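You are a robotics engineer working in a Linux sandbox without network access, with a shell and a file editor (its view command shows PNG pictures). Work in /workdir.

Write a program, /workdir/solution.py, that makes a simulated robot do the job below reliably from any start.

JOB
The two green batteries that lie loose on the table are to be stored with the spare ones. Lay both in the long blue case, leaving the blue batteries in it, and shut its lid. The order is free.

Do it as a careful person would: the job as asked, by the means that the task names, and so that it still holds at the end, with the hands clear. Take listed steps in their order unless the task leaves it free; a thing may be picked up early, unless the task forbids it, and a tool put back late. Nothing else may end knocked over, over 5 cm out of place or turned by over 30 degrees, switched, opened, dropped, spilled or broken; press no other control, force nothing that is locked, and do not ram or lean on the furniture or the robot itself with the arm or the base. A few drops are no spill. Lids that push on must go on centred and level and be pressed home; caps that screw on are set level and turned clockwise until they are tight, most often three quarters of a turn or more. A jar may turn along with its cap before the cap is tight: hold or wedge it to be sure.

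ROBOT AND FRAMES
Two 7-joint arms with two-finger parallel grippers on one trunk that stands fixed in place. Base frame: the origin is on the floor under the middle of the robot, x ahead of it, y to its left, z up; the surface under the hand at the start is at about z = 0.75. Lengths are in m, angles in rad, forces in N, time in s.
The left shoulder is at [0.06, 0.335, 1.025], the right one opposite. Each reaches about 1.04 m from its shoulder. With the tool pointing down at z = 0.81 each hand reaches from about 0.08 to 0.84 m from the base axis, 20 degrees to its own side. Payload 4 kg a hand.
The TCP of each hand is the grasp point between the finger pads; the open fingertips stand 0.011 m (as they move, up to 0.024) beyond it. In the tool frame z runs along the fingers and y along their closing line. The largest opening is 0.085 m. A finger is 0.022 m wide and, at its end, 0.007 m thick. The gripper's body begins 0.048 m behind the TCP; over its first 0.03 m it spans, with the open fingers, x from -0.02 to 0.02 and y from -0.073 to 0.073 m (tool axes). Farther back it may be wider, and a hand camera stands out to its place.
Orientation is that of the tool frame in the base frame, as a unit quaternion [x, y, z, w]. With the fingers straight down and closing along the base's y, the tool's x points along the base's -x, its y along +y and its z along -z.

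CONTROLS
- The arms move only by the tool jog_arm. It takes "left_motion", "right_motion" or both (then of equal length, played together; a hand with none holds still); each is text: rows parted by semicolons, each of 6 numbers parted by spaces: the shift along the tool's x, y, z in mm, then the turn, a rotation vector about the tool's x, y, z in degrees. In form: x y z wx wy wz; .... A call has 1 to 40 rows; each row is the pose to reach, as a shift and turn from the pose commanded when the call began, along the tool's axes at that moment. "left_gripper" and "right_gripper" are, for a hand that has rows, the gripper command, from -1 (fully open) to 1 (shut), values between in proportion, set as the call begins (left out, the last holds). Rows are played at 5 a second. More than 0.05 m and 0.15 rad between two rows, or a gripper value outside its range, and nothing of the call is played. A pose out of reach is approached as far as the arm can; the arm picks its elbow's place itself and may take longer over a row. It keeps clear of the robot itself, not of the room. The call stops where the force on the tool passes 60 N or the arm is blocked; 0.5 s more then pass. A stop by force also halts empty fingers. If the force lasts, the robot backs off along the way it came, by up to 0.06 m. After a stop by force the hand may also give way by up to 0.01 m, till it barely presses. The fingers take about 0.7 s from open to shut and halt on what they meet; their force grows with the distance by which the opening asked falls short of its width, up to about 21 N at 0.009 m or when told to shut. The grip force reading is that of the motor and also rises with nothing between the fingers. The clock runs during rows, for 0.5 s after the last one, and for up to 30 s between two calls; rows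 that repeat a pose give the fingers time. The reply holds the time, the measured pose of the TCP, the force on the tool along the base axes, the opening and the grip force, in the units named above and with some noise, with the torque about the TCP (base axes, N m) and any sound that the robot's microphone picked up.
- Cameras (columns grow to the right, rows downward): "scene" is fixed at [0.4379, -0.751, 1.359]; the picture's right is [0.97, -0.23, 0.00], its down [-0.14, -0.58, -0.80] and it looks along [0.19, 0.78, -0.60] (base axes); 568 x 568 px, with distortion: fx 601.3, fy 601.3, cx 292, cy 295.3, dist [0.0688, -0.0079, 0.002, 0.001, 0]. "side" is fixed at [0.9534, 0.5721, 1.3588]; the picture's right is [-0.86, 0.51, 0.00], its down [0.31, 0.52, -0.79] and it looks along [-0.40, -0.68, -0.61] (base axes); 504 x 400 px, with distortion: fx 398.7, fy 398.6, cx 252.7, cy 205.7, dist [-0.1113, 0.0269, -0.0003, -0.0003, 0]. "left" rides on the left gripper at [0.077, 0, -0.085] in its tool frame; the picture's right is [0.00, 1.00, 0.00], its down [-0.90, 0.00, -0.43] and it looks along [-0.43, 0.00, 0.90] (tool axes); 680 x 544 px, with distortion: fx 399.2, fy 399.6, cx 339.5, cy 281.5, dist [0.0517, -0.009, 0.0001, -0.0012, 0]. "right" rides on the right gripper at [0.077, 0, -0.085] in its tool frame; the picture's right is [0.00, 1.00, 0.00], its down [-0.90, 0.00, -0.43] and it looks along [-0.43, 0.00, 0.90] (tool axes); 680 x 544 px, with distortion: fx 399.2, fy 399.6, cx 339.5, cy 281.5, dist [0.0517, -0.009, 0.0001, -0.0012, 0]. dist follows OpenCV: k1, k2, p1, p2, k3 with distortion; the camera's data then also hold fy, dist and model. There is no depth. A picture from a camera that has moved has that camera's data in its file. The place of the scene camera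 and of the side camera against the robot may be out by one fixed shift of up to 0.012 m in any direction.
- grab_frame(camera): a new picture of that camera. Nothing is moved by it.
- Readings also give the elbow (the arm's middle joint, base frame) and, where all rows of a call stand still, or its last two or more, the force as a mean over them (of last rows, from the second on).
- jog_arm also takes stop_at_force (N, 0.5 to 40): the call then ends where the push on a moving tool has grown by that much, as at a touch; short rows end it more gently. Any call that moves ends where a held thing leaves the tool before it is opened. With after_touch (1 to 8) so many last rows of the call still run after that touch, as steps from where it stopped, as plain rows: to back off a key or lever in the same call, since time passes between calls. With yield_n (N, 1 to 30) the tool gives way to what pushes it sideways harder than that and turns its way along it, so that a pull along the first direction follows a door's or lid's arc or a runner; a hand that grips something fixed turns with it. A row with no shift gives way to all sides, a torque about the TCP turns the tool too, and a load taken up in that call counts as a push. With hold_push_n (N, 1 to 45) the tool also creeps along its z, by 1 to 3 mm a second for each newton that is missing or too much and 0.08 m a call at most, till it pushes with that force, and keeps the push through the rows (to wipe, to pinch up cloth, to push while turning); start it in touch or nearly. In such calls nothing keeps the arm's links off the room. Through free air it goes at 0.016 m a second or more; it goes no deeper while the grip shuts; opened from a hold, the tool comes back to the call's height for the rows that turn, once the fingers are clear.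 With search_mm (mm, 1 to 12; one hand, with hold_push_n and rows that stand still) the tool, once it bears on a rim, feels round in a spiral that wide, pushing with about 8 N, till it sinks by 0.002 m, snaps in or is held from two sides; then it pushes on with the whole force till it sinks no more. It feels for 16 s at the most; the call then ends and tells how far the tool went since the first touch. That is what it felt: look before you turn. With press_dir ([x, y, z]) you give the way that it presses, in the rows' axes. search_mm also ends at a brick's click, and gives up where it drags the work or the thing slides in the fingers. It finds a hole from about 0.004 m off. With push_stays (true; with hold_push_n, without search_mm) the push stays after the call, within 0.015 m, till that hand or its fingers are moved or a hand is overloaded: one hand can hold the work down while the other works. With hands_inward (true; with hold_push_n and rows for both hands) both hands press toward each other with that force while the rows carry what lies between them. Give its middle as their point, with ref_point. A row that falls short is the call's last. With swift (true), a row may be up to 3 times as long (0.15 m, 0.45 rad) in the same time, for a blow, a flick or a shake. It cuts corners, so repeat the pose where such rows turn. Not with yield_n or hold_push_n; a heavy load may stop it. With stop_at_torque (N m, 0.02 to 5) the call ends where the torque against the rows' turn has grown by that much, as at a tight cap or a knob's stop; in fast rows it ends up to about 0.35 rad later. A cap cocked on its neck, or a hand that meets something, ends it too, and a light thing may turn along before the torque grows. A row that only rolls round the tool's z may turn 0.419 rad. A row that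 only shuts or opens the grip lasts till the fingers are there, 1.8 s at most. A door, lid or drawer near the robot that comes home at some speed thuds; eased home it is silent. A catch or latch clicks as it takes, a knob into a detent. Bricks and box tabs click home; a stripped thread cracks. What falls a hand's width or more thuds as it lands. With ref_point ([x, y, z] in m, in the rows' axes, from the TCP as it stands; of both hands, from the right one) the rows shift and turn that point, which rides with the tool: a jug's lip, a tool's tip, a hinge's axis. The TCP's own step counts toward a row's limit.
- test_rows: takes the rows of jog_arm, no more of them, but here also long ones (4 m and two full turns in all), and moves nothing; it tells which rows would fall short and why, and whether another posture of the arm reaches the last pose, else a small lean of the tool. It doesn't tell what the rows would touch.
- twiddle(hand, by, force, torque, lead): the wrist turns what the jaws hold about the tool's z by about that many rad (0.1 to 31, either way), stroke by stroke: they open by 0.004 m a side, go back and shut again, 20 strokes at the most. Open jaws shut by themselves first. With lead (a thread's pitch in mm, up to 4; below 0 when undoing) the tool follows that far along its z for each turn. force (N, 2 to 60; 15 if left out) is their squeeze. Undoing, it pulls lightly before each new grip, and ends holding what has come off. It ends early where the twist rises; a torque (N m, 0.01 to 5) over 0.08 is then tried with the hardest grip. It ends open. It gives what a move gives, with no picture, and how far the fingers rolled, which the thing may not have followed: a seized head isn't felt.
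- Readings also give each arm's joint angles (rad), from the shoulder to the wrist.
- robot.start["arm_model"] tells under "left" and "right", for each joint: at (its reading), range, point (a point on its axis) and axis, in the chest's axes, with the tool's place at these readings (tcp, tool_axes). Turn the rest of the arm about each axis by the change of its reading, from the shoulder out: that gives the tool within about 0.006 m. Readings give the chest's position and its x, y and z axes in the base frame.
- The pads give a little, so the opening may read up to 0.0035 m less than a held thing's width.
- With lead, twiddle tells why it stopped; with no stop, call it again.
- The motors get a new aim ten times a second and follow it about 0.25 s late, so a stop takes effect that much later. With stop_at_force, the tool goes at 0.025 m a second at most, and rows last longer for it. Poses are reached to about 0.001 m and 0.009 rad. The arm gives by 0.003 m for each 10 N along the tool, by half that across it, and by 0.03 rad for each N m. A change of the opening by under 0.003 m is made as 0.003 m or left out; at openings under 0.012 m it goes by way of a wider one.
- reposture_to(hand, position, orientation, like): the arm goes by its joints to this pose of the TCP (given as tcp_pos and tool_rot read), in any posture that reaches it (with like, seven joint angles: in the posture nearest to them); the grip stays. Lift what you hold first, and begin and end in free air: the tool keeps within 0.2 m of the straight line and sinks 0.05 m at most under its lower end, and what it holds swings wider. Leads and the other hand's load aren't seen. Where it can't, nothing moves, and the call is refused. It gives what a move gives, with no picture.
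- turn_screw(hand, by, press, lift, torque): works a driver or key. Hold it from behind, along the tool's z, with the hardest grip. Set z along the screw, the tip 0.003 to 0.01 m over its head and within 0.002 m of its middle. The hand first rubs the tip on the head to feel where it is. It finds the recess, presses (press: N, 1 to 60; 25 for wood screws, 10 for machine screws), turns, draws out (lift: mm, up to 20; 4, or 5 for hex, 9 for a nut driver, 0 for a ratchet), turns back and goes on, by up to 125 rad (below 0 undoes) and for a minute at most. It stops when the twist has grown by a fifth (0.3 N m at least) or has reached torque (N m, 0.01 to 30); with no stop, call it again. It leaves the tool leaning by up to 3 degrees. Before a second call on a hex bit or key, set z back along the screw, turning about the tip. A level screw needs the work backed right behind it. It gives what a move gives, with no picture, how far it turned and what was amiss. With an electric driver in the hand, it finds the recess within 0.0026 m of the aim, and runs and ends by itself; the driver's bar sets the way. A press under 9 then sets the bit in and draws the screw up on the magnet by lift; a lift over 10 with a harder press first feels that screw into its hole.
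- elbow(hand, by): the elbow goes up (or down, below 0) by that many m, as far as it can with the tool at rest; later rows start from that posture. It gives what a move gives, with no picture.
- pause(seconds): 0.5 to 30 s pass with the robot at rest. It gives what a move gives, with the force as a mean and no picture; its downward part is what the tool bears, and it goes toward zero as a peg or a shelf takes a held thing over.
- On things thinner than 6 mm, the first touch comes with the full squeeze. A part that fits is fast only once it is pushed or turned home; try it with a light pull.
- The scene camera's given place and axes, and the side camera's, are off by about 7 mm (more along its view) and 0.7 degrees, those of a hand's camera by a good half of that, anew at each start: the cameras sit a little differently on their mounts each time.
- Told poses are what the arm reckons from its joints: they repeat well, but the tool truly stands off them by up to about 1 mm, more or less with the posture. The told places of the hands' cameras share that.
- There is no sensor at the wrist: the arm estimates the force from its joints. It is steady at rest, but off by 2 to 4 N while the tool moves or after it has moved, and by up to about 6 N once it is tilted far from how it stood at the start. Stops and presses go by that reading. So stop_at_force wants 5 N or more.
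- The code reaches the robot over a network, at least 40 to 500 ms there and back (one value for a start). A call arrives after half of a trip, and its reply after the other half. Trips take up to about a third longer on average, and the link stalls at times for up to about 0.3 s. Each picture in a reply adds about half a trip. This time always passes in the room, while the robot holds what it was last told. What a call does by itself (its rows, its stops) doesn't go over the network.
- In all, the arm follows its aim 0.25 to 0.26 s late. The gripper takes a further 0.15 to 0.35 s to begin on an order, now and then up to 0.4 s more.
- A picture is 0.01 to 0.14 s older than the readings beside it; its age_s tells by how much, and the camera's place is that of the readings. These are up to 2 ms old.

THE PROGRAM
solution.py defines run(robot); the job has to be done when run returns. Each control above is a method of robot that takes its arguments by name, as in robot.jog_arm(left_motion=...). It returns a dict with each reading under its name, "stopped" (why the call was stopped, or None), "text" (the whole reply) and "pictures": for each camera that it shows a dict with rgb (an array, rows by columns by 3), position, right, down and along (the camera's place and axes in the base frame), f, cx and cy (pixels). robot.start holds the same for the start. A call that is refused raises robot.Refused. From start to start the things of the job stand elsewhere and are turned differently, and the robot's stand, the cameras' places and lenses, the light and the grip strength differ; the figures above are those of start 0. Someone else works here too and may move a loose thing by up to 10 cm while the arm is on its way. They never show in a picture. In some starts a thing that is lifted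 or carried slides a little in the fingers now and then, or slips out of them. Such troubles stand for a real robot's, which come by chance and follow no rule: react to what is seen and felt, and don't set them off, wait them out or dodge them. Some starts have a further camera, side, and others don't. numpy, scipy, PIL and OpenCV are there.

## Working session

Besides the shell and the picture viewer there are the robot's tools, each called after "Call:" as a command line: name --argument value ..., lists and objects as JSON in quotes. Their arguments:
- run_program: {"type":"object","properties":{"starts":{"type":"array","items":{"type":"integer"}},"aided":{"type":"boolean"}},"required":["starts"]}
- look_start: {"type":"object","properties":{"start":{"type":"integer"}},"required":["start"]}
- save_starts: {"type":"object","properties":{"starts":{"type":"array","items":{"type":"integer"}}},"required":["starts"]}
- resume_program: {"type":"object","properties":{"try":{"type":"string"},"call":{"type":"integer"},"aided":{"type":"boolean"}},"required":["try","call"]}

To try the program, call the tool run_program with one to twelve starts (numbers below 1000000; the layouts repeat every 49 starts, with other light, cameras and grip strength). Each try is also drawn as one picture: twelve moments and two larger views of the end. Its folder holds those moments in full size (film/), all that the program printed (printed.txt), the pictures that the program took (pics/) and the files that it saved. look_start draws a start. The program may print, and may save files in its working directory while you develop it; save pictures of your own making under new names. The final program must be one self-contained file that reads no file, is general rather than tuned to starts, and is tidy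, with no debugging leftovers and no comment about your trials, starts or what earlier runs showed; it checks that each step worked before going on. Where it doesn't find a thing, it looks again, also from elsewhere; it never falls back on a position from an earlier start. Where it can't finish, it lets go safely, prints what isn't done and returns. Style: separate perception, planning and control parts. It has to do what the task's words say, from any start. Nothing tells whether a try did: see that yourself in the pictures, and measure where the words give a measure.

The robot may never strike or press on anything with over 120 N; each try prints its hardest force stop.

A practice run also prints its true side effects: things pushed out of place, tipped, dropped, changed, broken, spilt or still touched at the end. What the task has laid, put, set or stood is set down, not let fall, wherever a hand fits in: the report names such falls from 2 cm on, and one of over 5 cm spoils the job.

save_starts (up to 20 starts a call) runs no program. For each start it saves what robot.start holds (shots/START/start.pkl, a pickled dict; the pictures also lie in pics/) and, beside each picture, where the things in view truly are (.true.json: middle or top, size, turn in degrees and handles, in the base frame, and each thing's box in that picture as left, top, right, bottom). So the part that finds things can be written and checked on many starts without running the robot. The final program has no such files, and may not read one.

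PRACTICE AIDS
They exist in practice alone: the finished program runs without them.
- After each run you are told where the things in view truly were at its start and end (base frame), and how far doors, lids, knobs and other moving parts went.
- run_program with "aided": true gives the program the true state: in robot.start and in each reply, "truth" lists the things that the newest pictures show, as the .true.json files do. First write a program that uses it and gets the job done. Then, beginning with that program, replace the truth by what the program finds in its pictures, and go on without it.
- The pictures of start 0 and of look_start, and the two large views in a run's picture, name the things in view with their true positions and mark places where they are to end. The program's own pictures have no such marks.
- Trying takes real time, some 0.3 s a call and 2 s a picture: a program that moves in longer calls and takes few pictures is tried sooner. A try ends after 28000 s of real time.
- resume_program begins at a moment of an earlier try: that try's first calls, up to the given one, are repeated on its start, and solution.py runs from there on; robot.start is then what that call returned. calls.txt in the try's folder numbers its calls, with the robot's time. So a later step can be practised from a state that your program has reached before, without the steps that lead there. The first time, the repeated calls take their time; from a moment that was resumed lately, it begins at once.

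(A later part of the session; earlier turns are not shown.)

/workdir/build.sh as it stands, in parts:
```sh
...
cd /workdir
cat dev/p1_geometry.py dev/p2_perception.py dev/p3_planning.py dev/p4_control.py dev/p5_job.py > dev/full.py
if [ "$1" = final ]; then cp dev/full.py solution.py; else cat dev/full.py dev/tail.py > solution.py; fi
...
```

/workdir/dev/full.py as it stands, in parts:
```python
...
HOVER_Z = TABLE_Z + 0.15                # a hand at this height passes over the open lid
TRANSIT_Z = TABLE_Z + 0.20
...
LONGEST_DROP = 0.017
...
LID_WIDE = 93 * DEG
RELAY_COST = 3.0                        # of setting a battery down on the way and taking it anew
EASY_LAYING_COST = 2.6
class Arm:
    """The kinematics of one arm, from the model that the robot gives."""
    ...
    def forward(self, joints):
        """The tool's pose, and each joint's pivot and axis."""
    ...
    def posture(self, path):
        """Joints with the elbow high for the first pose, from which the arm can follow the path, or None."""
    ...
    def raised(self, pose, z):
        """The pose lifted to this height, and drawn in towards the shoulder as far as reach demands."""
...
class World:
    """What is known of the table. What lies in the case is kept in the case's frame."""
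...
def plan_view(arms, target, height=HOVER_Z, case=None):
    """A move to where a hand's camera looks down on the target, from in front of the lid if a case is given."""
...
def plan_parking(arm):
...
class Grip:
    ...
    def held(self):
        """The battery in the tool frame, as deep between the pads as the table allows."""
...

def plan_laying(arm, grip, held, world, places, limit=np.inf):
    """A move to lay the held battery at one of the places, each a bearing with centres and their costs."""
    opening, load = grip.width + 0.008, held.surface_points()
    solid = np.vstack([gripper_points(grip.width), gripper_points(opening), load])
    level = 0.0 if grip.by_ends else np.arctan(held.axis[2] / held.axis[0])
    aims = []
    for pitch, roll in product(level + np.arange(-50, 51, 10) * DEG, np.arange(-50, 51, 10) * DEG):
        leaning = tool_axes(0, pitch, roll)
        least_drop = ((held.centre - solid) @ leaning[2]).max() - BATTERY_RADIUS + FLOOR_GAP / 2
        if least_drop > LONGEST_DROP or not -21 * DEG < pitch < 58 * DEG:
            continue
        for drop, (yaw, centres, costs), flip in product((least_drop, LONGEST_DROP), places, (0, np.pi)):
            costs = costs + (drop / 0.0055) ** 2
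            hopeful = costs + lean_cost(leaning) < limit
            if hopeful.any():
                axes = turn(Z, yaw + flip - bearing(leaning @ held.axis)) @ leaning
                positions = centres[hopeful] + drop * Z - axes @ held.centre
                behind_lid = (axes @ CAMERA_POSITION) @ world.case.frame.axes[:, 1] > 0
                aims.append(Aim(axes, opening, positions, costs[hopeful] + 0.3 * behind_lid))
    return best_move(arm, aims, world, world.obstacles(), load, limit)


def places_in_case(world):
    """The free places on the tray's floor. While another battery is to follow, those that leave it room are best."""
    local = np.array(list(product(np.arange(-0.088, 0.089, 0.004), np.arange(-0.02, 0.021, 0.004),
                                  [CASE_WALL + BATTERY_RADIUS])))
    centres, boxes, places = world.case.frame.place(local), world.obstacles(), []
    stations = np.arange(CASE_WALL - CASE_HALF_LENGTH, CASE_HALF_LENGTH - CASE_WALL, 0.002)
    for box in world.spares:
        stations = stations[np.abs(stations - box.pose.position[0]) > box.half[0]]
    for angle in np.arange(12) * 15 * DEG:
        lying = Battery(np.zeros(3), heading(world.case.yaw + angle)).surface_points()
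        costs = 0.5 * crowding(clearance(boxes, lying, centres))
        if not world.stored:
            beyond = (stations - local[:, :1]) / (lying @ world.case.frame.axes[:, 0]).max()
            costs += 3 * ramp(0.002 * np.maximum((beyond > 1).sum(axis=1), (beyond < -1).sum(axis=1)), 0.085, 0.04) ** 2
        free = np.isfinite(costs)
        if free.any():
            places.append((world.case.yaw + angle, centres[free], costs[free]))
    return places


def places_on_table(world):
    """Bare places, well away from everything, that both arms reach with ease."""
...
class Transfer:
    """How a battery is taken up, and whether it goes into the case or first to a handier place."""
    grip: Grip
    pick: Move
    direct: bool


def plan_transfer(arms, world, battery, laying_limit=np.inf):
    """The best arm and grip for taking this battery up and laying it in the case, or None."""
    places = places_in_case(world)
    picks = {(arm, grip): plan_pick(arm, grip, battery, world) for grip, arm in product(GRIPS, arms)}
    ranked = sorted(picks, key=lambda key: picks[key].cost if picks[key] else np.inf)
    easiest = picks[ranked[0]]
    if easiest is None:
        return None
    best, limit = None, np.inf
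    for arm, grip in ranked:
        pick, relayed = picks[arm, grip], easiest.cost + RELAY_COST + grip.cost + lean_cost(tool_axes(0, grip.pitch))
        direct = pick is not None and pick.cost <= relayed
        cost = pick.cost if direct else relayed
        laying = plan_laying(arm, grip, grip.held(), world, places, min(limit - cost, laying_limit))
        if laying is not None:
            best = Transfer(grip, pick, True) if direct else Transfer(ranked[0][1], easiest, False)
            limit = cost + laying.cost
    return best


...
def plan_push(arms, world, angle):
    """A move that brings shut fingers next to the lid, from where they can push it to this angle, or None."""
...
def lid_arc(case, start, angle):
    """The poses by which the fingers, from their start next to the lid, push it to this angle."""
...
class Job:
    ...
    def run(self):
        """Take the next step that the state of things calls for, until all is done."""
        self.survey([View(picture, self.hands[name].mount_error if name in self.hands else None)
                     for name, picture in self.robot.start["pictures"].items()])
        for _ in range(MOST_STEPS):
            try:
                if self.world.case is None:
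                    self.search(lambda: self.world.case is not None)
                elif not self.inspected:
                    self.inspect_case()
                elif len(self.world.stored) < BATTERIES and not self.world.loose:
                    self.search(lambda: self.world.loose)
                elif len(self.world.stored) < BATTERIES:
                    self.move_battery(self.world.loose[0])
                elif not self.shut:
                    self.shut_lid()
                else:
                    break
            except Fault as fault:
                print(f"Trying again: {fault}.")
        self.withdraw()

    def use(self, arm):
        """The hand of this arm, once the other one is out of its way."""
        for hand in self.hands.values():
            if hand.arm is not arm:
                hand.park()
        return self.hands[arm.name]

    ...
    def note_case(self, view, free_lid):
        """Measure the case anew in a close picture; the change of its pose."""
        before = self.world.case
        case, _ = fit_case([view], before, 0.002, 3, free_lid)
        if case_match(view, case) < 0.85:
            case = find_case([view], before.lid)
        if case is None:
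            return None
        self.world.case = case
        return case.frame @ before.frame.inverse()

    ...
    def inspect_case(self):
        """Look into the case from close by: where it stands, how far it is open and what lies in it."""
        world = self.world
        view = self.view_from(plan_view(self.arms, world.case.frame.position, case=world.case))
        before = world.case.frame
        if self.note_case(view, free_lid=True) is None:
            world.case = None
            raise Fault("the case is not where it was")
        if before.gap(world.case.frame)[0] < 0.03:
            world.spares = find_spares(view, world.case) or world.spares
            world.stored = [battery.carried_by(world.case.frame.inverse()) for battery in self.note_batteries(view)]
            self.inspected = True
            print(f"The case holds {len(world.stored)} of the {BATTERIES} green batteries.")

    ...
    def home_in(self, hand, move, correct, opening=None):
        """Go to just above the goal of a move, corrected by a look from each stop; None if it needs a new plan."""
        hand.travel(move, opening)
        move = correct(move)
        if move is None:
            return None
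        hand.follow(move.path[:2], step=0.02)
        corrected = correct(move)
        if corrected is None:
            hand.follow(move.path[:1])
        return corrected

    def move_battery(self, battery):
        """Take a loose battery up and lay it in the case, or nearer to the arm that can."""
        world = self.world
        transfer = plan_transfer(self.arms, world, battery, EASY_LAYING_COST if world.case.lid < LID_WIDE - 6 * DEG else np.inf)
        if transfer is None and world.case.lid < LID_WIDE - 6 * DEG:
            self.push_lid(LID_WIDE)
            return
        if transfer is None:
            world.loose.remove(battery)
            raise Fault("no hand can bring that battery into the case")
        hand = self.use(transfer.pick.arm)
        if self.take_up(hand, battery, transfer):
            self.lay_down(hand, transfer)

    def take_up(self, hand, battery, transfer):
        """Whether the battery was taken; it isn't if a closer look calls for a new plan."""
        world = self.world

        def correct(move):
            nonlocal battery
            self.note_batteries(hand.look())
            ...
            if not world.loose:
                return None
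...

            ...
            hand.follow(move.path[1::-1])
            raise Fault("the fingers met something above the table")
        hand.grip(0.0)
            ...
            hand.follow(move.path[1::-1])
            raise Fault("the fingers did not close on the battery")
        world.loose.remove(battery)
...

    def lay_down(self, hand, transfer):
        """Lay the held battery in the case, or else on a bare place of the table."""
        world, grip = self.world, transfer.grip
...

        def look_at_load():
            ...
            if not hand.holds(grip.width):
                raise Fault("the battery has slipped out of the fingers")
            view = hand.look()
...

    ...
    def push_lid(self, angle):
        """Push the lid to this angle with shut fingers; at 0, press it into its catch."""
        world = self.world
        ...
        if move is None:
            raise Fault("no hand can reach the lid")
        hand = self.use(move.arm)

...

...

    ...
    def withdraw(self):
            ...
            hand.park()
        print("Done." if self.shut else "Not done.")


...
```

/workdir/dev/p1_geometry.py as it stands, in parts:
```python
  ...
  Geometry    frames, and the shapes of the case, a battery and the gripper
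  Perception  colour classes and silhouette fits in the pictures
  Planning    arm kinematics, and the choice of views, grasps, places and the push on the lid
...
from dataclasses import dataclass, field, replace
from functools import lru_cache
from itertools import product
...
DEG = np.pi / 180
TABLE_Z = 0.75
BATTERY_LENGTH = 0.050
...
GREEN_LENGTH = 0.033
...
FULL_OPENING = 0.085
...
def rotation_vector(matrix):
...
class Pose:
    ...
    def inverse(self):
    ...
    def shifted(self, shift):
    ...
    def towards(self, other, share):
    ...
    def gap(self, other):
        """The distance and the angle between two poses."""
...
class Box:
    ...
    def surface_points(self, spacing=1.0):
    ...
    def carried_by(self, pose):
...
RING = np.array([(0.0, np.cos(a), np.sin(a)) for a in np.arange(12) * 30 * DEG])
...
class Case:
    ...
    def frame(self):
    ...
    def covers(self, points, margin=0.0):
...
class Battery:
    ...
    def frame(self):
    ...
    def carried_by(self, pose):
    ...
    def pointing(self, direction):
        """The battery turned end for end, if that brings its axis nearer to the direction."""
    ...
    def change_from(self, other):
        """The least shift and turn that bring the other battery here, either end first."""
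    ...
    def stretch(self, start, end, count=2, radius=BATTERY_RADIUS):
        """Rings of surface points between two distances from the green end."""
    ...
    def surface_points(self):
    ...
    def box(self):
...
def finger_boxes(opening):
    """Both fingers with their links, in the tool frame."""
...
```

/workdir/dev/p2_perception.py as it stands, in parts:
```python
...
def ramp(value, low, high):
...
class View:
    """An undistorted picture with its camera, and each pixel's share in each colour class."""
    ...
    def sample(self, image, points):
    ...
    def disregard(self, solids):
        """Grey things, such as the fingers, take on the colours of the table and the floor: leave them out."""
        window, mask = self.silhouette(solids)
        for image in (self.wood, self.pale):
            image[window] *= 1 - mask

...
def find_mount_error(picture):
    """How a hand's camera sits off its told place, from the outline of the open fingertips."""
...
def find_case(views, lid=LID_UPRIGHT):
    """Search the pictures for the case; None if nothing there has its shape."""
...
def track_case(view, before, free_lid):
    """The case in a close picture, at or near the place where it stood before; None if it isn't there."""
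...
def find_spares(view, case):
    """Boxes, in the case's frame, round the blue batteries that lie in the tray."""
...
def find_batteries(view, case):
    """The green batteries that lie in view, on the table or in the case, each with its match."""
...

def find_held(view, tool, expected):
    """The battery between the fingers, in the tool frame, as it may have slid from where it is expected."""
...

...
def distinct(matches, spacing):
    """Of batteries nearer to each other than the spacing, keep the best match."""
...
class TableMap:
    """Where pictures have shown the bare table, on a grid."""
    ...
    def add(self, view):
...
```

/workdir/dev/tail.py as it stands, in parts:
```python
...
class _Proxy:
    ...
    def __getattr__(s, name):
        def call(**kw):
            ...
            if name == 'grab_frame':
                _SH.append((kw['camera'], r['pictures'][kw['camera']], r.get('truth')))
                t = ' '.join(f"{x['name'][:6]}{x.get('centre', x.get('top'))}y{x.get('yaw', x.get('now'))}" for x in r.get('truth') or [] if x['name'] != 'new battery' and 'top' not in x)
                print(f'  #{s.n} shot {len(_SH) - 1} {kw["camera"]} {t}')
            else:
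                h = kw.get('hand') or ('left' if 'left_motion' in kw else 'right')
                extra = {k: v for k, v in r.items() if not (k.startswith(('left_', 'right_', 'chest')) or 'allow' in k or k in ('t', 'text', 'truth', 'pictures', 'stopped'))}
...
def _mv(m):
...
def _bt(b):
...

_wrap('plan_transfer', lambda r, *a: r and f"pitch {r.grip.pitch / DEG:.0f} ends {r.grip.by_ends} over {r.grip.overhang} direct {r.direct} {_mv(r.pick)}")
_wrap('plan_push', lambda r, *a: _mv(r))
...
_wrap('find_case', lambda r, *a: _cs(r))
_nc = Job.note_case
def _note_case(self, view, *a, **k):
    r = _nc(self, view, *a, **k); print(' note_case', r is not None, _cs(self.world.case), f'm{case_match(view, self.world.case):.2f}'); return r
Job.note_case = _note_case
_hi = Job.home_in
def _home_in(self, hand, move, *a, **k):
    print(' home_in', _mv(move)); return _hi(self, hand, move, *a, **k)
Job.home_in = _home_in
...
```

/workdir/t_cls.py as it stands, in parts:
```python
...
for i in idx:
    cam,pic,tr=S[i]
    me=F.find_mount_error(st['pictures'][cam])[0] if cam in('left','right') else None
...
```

View /workdir/pics/m.png

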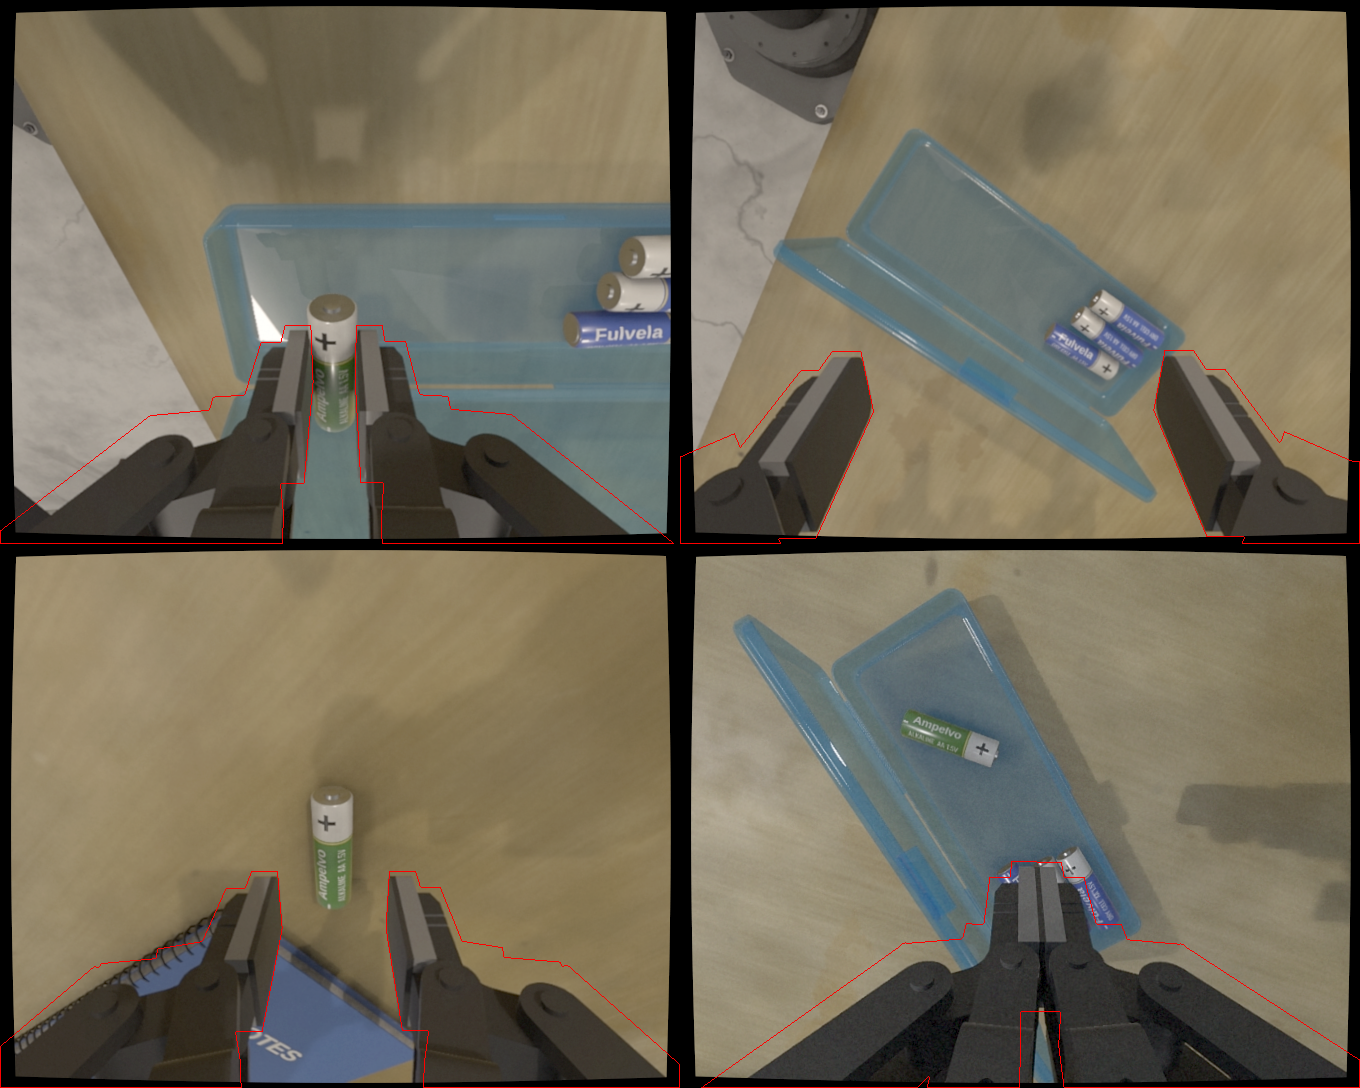

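```bash
cd /workdir && python - <<'EOF'
p='dev/p2_perception.py'; s=open(p).read()
s=s.replace("for image in (self.wood, self.pale):\n            image[window]","for image in (self.wood, self.cyan, self.pale):\n            image[window]")
s=s.replace('''def find_held(view, tool, expected):''','''def lies_in_the_open(view, battery):
    """Whether the table or the case, rather than some other thing, shows all round a battery."""
    around = battery.centre + 0.035 * np.roll(RING, -1, axis=1)
    return view.sample(view.wood + view.cyan, around).mean() > 0.4


def find_held(view, tool, expected):''')
open(p,'w').write(s)

p='dev/p3_planning.py'; s=open(p).read()
s=s.replace('''def plan_laying(arm, grip, held, world, places, limit=np.inf):''','''def plan_laying(arm, grip, held, world, places, limit=np.inf, longest_drop=LONGEST_DROP):''')
s=s.replace("if least_drop > LONGEST_DROP or not","if least_drop > longest_drop or not")
s=s.replace("product((least_drop, LONGEST_DROP), places","product((least_drop, longest_drop), places")
s=s.replace('''    """How a battery is taken up, and whether it goes into the case or first to a handier place."""
    grip: Grip
    pick: Move
    direct: bool
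''','''    """How a battery is taken up, and the cost of laying it in the case beyond which it is better taken anew."""
    grip: Grip
    pick: Move
    laying_limit: float
''')
s=s.replace("best = Transfer(grip, pick, True) if direct else Transfer(ranked[0][1], easiest, False)","best = Transfer(grip, pick, laying.cost + RELAY_COST) if direct else Transfer(ranked[0][1], easiest, 0.0)")
s=s.replace("costs += 3 * ramp(0.002","costs += 4 * ramp(0.002")
open(p,'w').write(s)
EOF
cat > dev/p4_control.py <<'EOF'


# ======================================================================================
# Control
# ======================================================================================

class Fault(Exception):
    """A step did not work as planned."""


@dataclass
class Load:
    """A battery between the fingers, in the tool frame."""
    transfer: Transfer
    battery: Battery


class Hand:
    """One arm with its gripper and camera. It leaves a low place only by the way it came."""

    def __init__(self, robot, name):
        self.robot, self.name, self.arm = robot, name, Arm(robot.start, name)
        self.mount_error, self.mount_quality = find_mount_error(robot.start["pictures"][name])
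        self.parked, self.clicked = False, False
        self.way_back = []
        self.load = None
        self._read(robot.start)
        self.commanded = self.pose

    def _read(self, reply):
        self.pose = Pose(np.array(reply[f"{self.name}_tcp_pos"]),
                         Rotation.from_quat(reply[f"{self.name}_tool_rot"]).as_matrix())
        self.joints = np.array(reply[f"{self.name}_joint angles"])
        self.width = reply[f"{self.name}_grip_width"]
        self.clicked = self.clicked or "click" in str(reply.get("heard"))

    def _settle(self, reply, goal):
        """Take in the reply to a move; whether the move ran to its end."""
        self._read(reply)
        self.parked = False
        complete = not reply["stopped"] and not any("out of reach" in key for key in reply)
        self.commanded = goal if complete else self.pose
        return complete

    def jog(self, path, opening=None, step=0.03, stop_at_force=None):
        """Play a path in rows no longer than the step; False if something stopped it."""
        poses = [self.commanded]
        for pose in path:
            last = poses[-1]
            distance, angle = last.gap(pose)
            count = int(max(distance / step, angle / 0.1)) + 1
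            poses += [last.towards(pose, (index + 1) / count) for index in range(count)]
        options = {} if stop_at_force is None else {"stop_at_force": stop_at_force}
        if opening is not None and self.load is None:
            options[f"{self.name}_gripper"] = float(np.clip(1 - 2 * opening / FULL_OPENING, -1, 1))
        for first in range(1, len(poses), 40):
            batch = poses[first:first + 40]
            rows = [self.commanded.inverse() @ pose for pose in batch]
            options[f"{self.name}_motion"] = "; ".join(
                " ".join(f"{value:.2f}" for value in (*row.position * 1000, *rotation_vector(row.axes) / DEG))
                for row in rows)
            if not self._settle(self.robot.jog_arm(**options), batch[-1]):
                return False
        return True

    def follow(self, path, opening=None, step=0.03):
        """Play a path through free air."""
        if not self.jog(path, opening, step):
            raise Fault(f"the {self.name} hand was stopped on its way")

    def touch_down(self, move):
        """Go slowly from just above a move's goal to the goal, or to a touch; how far short the hand stays."""
        self.way_back = move.path[1::-1]
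        self.jog(move.path[1:], step=0.003, stop_at_force=8)
        return self.pose.gap(move.path[-1])[0]

    def back_out(self):
        while self.way_back:
            self.follow(self.way_back[:1], step=0.015)
            del self.way_back[0]

    def grip(self, opening):
        self.jog([self.commanded], opening)

    def release(self, opening):
        self.load = None
        self.grip(opening)

    def holds(self, grip):
        return grip.width - 0.005 < self.width < grip.width + 0.008

    def swing(self, pose, posture):
        """Go by the joints into a posture near the given one; if the robot refuses, lead the tool along that way."""
        try:
            reply = self.robot.reposture_to(hand=self.name, position=pose.position.tolist(), like=posture.tolist(),
                                            orientation=Rotation.from_matrix(pose.axes).as_quat().tolist())
        except self.robot.Refused:
            way = [self.arm.forward(joints)[0] for joints in np.linspace(self.joints, posture, 12)[1:-1]]
            self.follow([self.arm.raised(station, TRANSIT_Z) for station in way] + [pose])
        else:
            if not self._settle(reply, pose):
                raise Fault(f"the {self.name} hand was stopped in its swing")

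    def rise(self, z):
        self.back_out()
        if self.commanded.position[2] < z - 0.002:
            self.follow([self.arm.raised(self.commanded, z)])

    def travel(self, move, opening=None):
        """Go over everything on the table to the start of a move."""
        start = move.path[0]
        self.rise(HOVER_Z)
        if np.abs(move.posture - self.joints).max() > 0.5:
            self.rise(TRANSIT_Z)
            self.swing(self.arm.raised(start, TRANSIT_Z), move.posture)
        self.follow([start], opening)

    def park(self):
        """Wait beside the trunk with open fingers, out of the way of the other arm and the cameras."""
        if not self.parked and self.load is None:
            self.travel(plan_parking(self.arm), FULL_OPENING)
            self.parked = True

    def view(self, picture):
        view = View(picture, self.mount_error)
        view.disregard([self.pose.place(box.surface_points()) for box in finger_boxes(self.width)])
        return view

    def look(self):
        picture = self.robot.grab_frame(camera=self.name)["pictures"][self.name]
        if self.width > FULL_OPENING - 0.001 and self.mount_quality < 0.8:
            error, quality = find_mount_error(picture)
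            if quality > self.mount_quality:
                self.mount_error, self.mount_quality = error, quality
        return self.view(picture)
EOF
cat > dev/p5_job.py <<'EOF'


# ======================================================================================
# The job
# ======================================================================================

BATTERIES = 2
MOST_STEPS = 40
SEARCH_SPOTS = [(0.72, -0.2), (0.72, 0.2), (0.9, 0.0), (0.5, 0.0),
                (0.88, -0.35), (0.88, 0.35), (0.55, -0.4), (0.55, 0.4)]


class Job:
    def __init__(self, robot):
        self.robot = robot
        self.hands = {name: Hand(robot, name) for name in ("left", "right")}
        self.world = World(TableMap())
        self.inspected = False
        self.shut = False

    def run(self):
        views = [self.hands[name].view(picture) if name in self.hands else View(picture)
                 for name, picture in self.robot.start["pictures"].items()]
        self.spot_case(views)
        self.spot_batteries(views)
        for _ in range(MOST_STEPS):
            try:
                self.step()
            except Fault as fault:
                print(f"Trying again: {fault}.")
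            if self.shut:
                break
        self.withdraw()

    def step(self):
        """Take the next step that the state of things calls for."""
        world = self.world
        if world.case is None:
            self.search(self.spot_case)
        elif self.carrier:
            self.lay_down(self.carrier)
        elif not self.inspected:
            self.inspect_case()
        elif len(world.stored) >= BATTERIES:
            self.push_lid(0.0)
        elif world.loose:
            self.fetch(world.loose[0])
        else:
            self.search(self.spot_batteries)

    @property
    def carrier(self):
        return next((hand for hand in self.hands.values() if hand.load), None)

    @property
    def arms(self):
        """The arms that may move: while a battery is held, only the arm that holds it."""
        return [hand.arm for hand in self.hands.values() if self.carrier in (None, hand)]

    def use(self, arm):
        """The hand of this arm, once the other one is out of its way."""
        for hand in self.hands.values():
            if hand.arm is not arm:
                hand.park()
        return self.hands[arm.name]

    # ---- keeping track of things

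    def spot_case(self, views):
        """Find the case roughly, in pictures from afar."""
        self.world.case = find_case(views)
        self.inspected = False
        return self.world.case is not None

    def spot_batteries(self, views):
        """Find the loose batteries roughly, in pictures from afar."""
        world = self.world
        for view in views:
            world.table.add(view)
        sightings = [(battery, match / np.linalg.norm(battery.centre - view.camera.position))
                     for view in views for battery, match in find_batteries(view, world.case)
                     if match > 0.5 and lies_in_the_open(view, battery)
                     and (world.case is None or not world.case.covers(battery.centre))]
        world.loose = [battery for battery, _ in distinct(sightings, 0.06)]
        return bool(world.loose)

    def search(self, spot):
        """Look over the table again, with the fixed cameras and then from one place after another."""
        for hand in self.hands.values():
            hand.park()
        fixed = [name for name in self.robot.start["pictures"] if name not in self.hands]
        if spot([View(self.robot.grab_frame(camera=name)["pictures"][name]) for name in fixed]):
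            return
        for place in SEARCH_SPOTS:
            move = plan_view(self.arms, np.r_[place, TABLE_Z], TABLE_Z + 0.3)
            if move and spot([self.view_from(move)]):
                return
        self.inspected = False

    def view_from(self, move):
        hand = self.use(move.arm)
        hand.travel(move, FULL_OPENING)
        return hand.look()

    def note_case(self, view, free_lid=False):
        """Measure the case anew in a close picture; the change of its pose."""
        before = self.world.case
        self.world.case = track_case(view, before, free_lid)
        if self.world.case is None:
            raise Fault("the case is not where it was")
        return self.world.case.frame @ before.frame.inverse()

    def note_batteries(self, view):
        """Take over what a close picture shows of loose batteries; all the green batteries that it shows."""
        world = self.world
        world.table.add(view)
        seen = [battery for battery, match in find_batteries(view, world.case) if match > 0.55]
        loose = [battery for battery in seen if not world.case.covers(battery.centre)]
        world.loose = loose + [old for old in world.loose
                               if view.sample(view.wood, old.stretch(0.005, GREEN_LENGTH, 4, 0.003)).mean() < 0.7
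                               and all(np.linalg.norm(old.centre - new.centre) > 0.05 for new in loose)]
        return seen

    def inspect_case(self):
        """Look into the case from close by: where it stands, how far it is open and what lies in it."""
        world = self.world
        before = world.case.frame
        move = plan_view(self.arms, before.position, case=world.case)
        if move is None:
            raise Fault("no hand can look into the case")
        view = self.view_from(move)
        self.note_case(view, free_lid=True)
        if before.gap(world.case.frame)[0] < 0.03:
            world.spares = find_spares(view, world.case) or world.spares
            world.stored = [battery.carried_by(world.case.frame.inverse())
                            for battery in self.note_batteries(view) if battery not in world.loose]
            self.inspected = True

    # ---- moving things

    def home_in(self, move, correct, opening=None):
        """Go to just above the goal of a move, corrected by a look from each stop; None if it needs a new plan."""
        hand = self.use(move.arm)
        hand.travel(move, opening)
        move = correct(move)
        if move is None:
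            return None
        hand.follow(move.path[:1])
        hand.way_back = move.path[:1]
        hand.follow(move.path[1:2], step=0.02)
        return correct(move)

    def fetch(self, battery):
        """Take a loose battery up, or first open the lid wider if the way into the case is narrow."""
        world = self.world
        can_widen = world.case.lid < LID_WIDE - 6 * DEG
        transfer = plan_transfer(self.arms, world, battery, EASY_LAYING_COST if can_widen else np.inf)
        if transfer is not None:
            self.take_up(battery, transfer)
        elif can_widen:
            self.push_lid(LID_WIDE)
        else:
            world.loose.remove(battery)
            raise Fault("no hand can bring that battery into the case")

    def take_up(self, battery, transfer):
        """Take a battery up, unless a closer look calls for a new plan."""
        world, hand, grip = self.world, self.hands[transfer.pick.arm.name], transfer.grip

        def correct(move):
            nonlocal battery
            before = battery
            seen = self.note_batteries(hand.look())
            world.loose.sort(key=lambda other: np.linalg.norm(other.centre - before.centre))
            if not world.loose or world.loose[0] not in seen:
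                world.loose = [other for other in world.loose if other is not before]
                raise Fault("the battery is not where it was")
            battery = world.loose[0]
            return move.carried_by(battery.change_from(before), 0.005)

        move = self.home_in(transfer.pick, correct, transfer.pick.opening)
        if move is None:
            return
        if hand.touch_down(move) > 0.004:
            raise Fault("the fingers met something above the table")
        hand.grip(0.0)
        if not hand.holds(grip):
            hand.grip(move.opening)
            raise Fault("the fingers did not close on the battery")
        world.loose.remove(battery)
        hand.load = Load(transfer, grip.held().pointing(battery.axis @ hand.pose.axes))
        hand.back_out()

    def note_load(self, hand):
        """Make sure that the battery is still held, and see how it lies in the fingers; the picture."""
        if not hand.holds(hand.load.transfer.grip):
            hand.load, self.world.loose, self.inspected = None, [], False
            raise Fault("the battery has slipped out of the fingers")
        view = hand.look()
        hand.load.battery, _ = find_held(view, hand.pose, hand.load.battery)
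        return view

    def lay_down(self, hand):
        """Lay the held battery in the case, or else on a bare place of the table."""
        world, load = self.world, hand.load
        hand.back_out()
        self.note_load(hand)
        plan = partial(plan_laying, hand.arm, load.transfer.grip, load.battery, world)
        move = plan(places_in_case(world), load.transfer.laying_limit)
        into_case = move is not None
        move = move or plan(places_on_table(world)) or plan(places_on_table(world), longest_drop=BATTERY_LENGTH)
        if move is None:
            raise Fault("there is no place to lay the battery")

        def correct(move):
            before = load.battery
            view = self.note_load(hand)
            slide = Pose(move.path[-1].axes @ (before.centre - load.battery.centre) * (1, 1, 0))
            return move.carried_by(slide @ self.note_case(view) if into_case else slide, 0.008)

        move = self.home_in(move, correct)
        if move is None:
            return
        if hand.touch_down(move) > 0.007:
            raise Fault("the battery met something on its way down")
        hand.release(move.opening)
        if into_case:
            self.inspected = False
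        else:
            world.loose.insert(0, load.battery.carried_by(move.path[-1]))
        hand.back_out()

    def push_lid(self, angle):
        """Push the lid to this angle with shut fingers; at 0, press it into its catch."""
        world = self.world
        move = plan_push(self.arms, world, angle)
        if move is None:
            raise Fault("no hand can reach the lid")
        hand = self.hands[move.arm.name]
        move = self.home_in(move, lambda move: move.carried_by(self.note_case(hand.look()), 0.008), 0.0)
        if move is None:
            return
        self.inspected, hand.clicked = False, False
        hand.touch_down(move)
        arc = lid_arc(world.case, move.path[-1], angle)
        world.case = replace(world.case, lid=angle)
        if angle > 0:
            hand.way_back = move.path[::-1]
            hand.jog(arc, step=0.004, stop_at_force=10)
        else:
            hand.way_back = []
            hand.jog(arc[:-1], step=0.005, stop_at_force=10)
            hand.jog([arc[-1].shifted(-0.004 * Z)], step=0.0015, stop_at_force=12)
            self.shut = hand.clicked
        hand.rise(HOVER_Z)

    def withdraw(self):
        for hand in self.hands.values():
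            hand.park()
        print("Done." if self.shut else "Not done.")


def run(robot):
    Job(robot).run()
EOF
sed -i 's/from functools import lru_cache/from functools import lru_cache, partial/' dev/p1_geometry.py
python - <<'EOF'
p='/workdir/dev/tail.py'; s=open(p).read()
s=s.replace("direct {r.direct}","limit {r.laying_limit:.1f}")
s=s.replace('''def _home_in(self, hand, move, *a, **k):
    print(' home_in', _mv(move)); return _hi(self, hand, move, *a, **k)''','''def _home_in(self, move, *a, **k):
    print(' home_in', _mv(move)); return _hi(self, move, *a, **k)''')
s=s.replace("print(' note_case', r is not None, _cs","print(' note_case', _cs")
s=s.replace('''_SH.append((kw['camera'], r['pictures'][kw['camera']], r.get('truth')))''','''_SH.append((kw['camera'], r['pictures'][kw['camera']], r.get('truth'), s.last.get(kw['camera'] + '_grip_width')))''')
s=s.replace("s.n = 0\n","s.n = 0; s.last = robot.start\n")
s=s.replace("                h = kw.get('hand')","                s.last = r\n                h = kw.get('hand')")
s=s.replace("if x['name'] != 'new battery' and 'top' not in x)","if x['name'].startswith(('remote battery', 'blue case')) and 'top' not in x and x.get('centre', [0])[0] < 1.05)")
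s=s.replace("_nc = Job.note_case","""_st = Job.step
def _step(self):
    print(f'STEP stored {len(self.world.stored)} loose {[_bt(b) for b in self.world.loose]} inspected {self.inspected} carrier {self.carrier and self.carrier.name}'); return _st(self)
Job.step = _step
_nc = Job.note_case""")
open(p,'w').write(s)
EOF
sed -i 's/cam,pic,tr=S\[i\]/cam,pic,tr=S[i][:3]/' t_cls.py; ./build.sh; python -m pyflakes dev/full.py 2>&1 | head
```

```text
1427 solution.py
python3.13: No module named pyflakes
```

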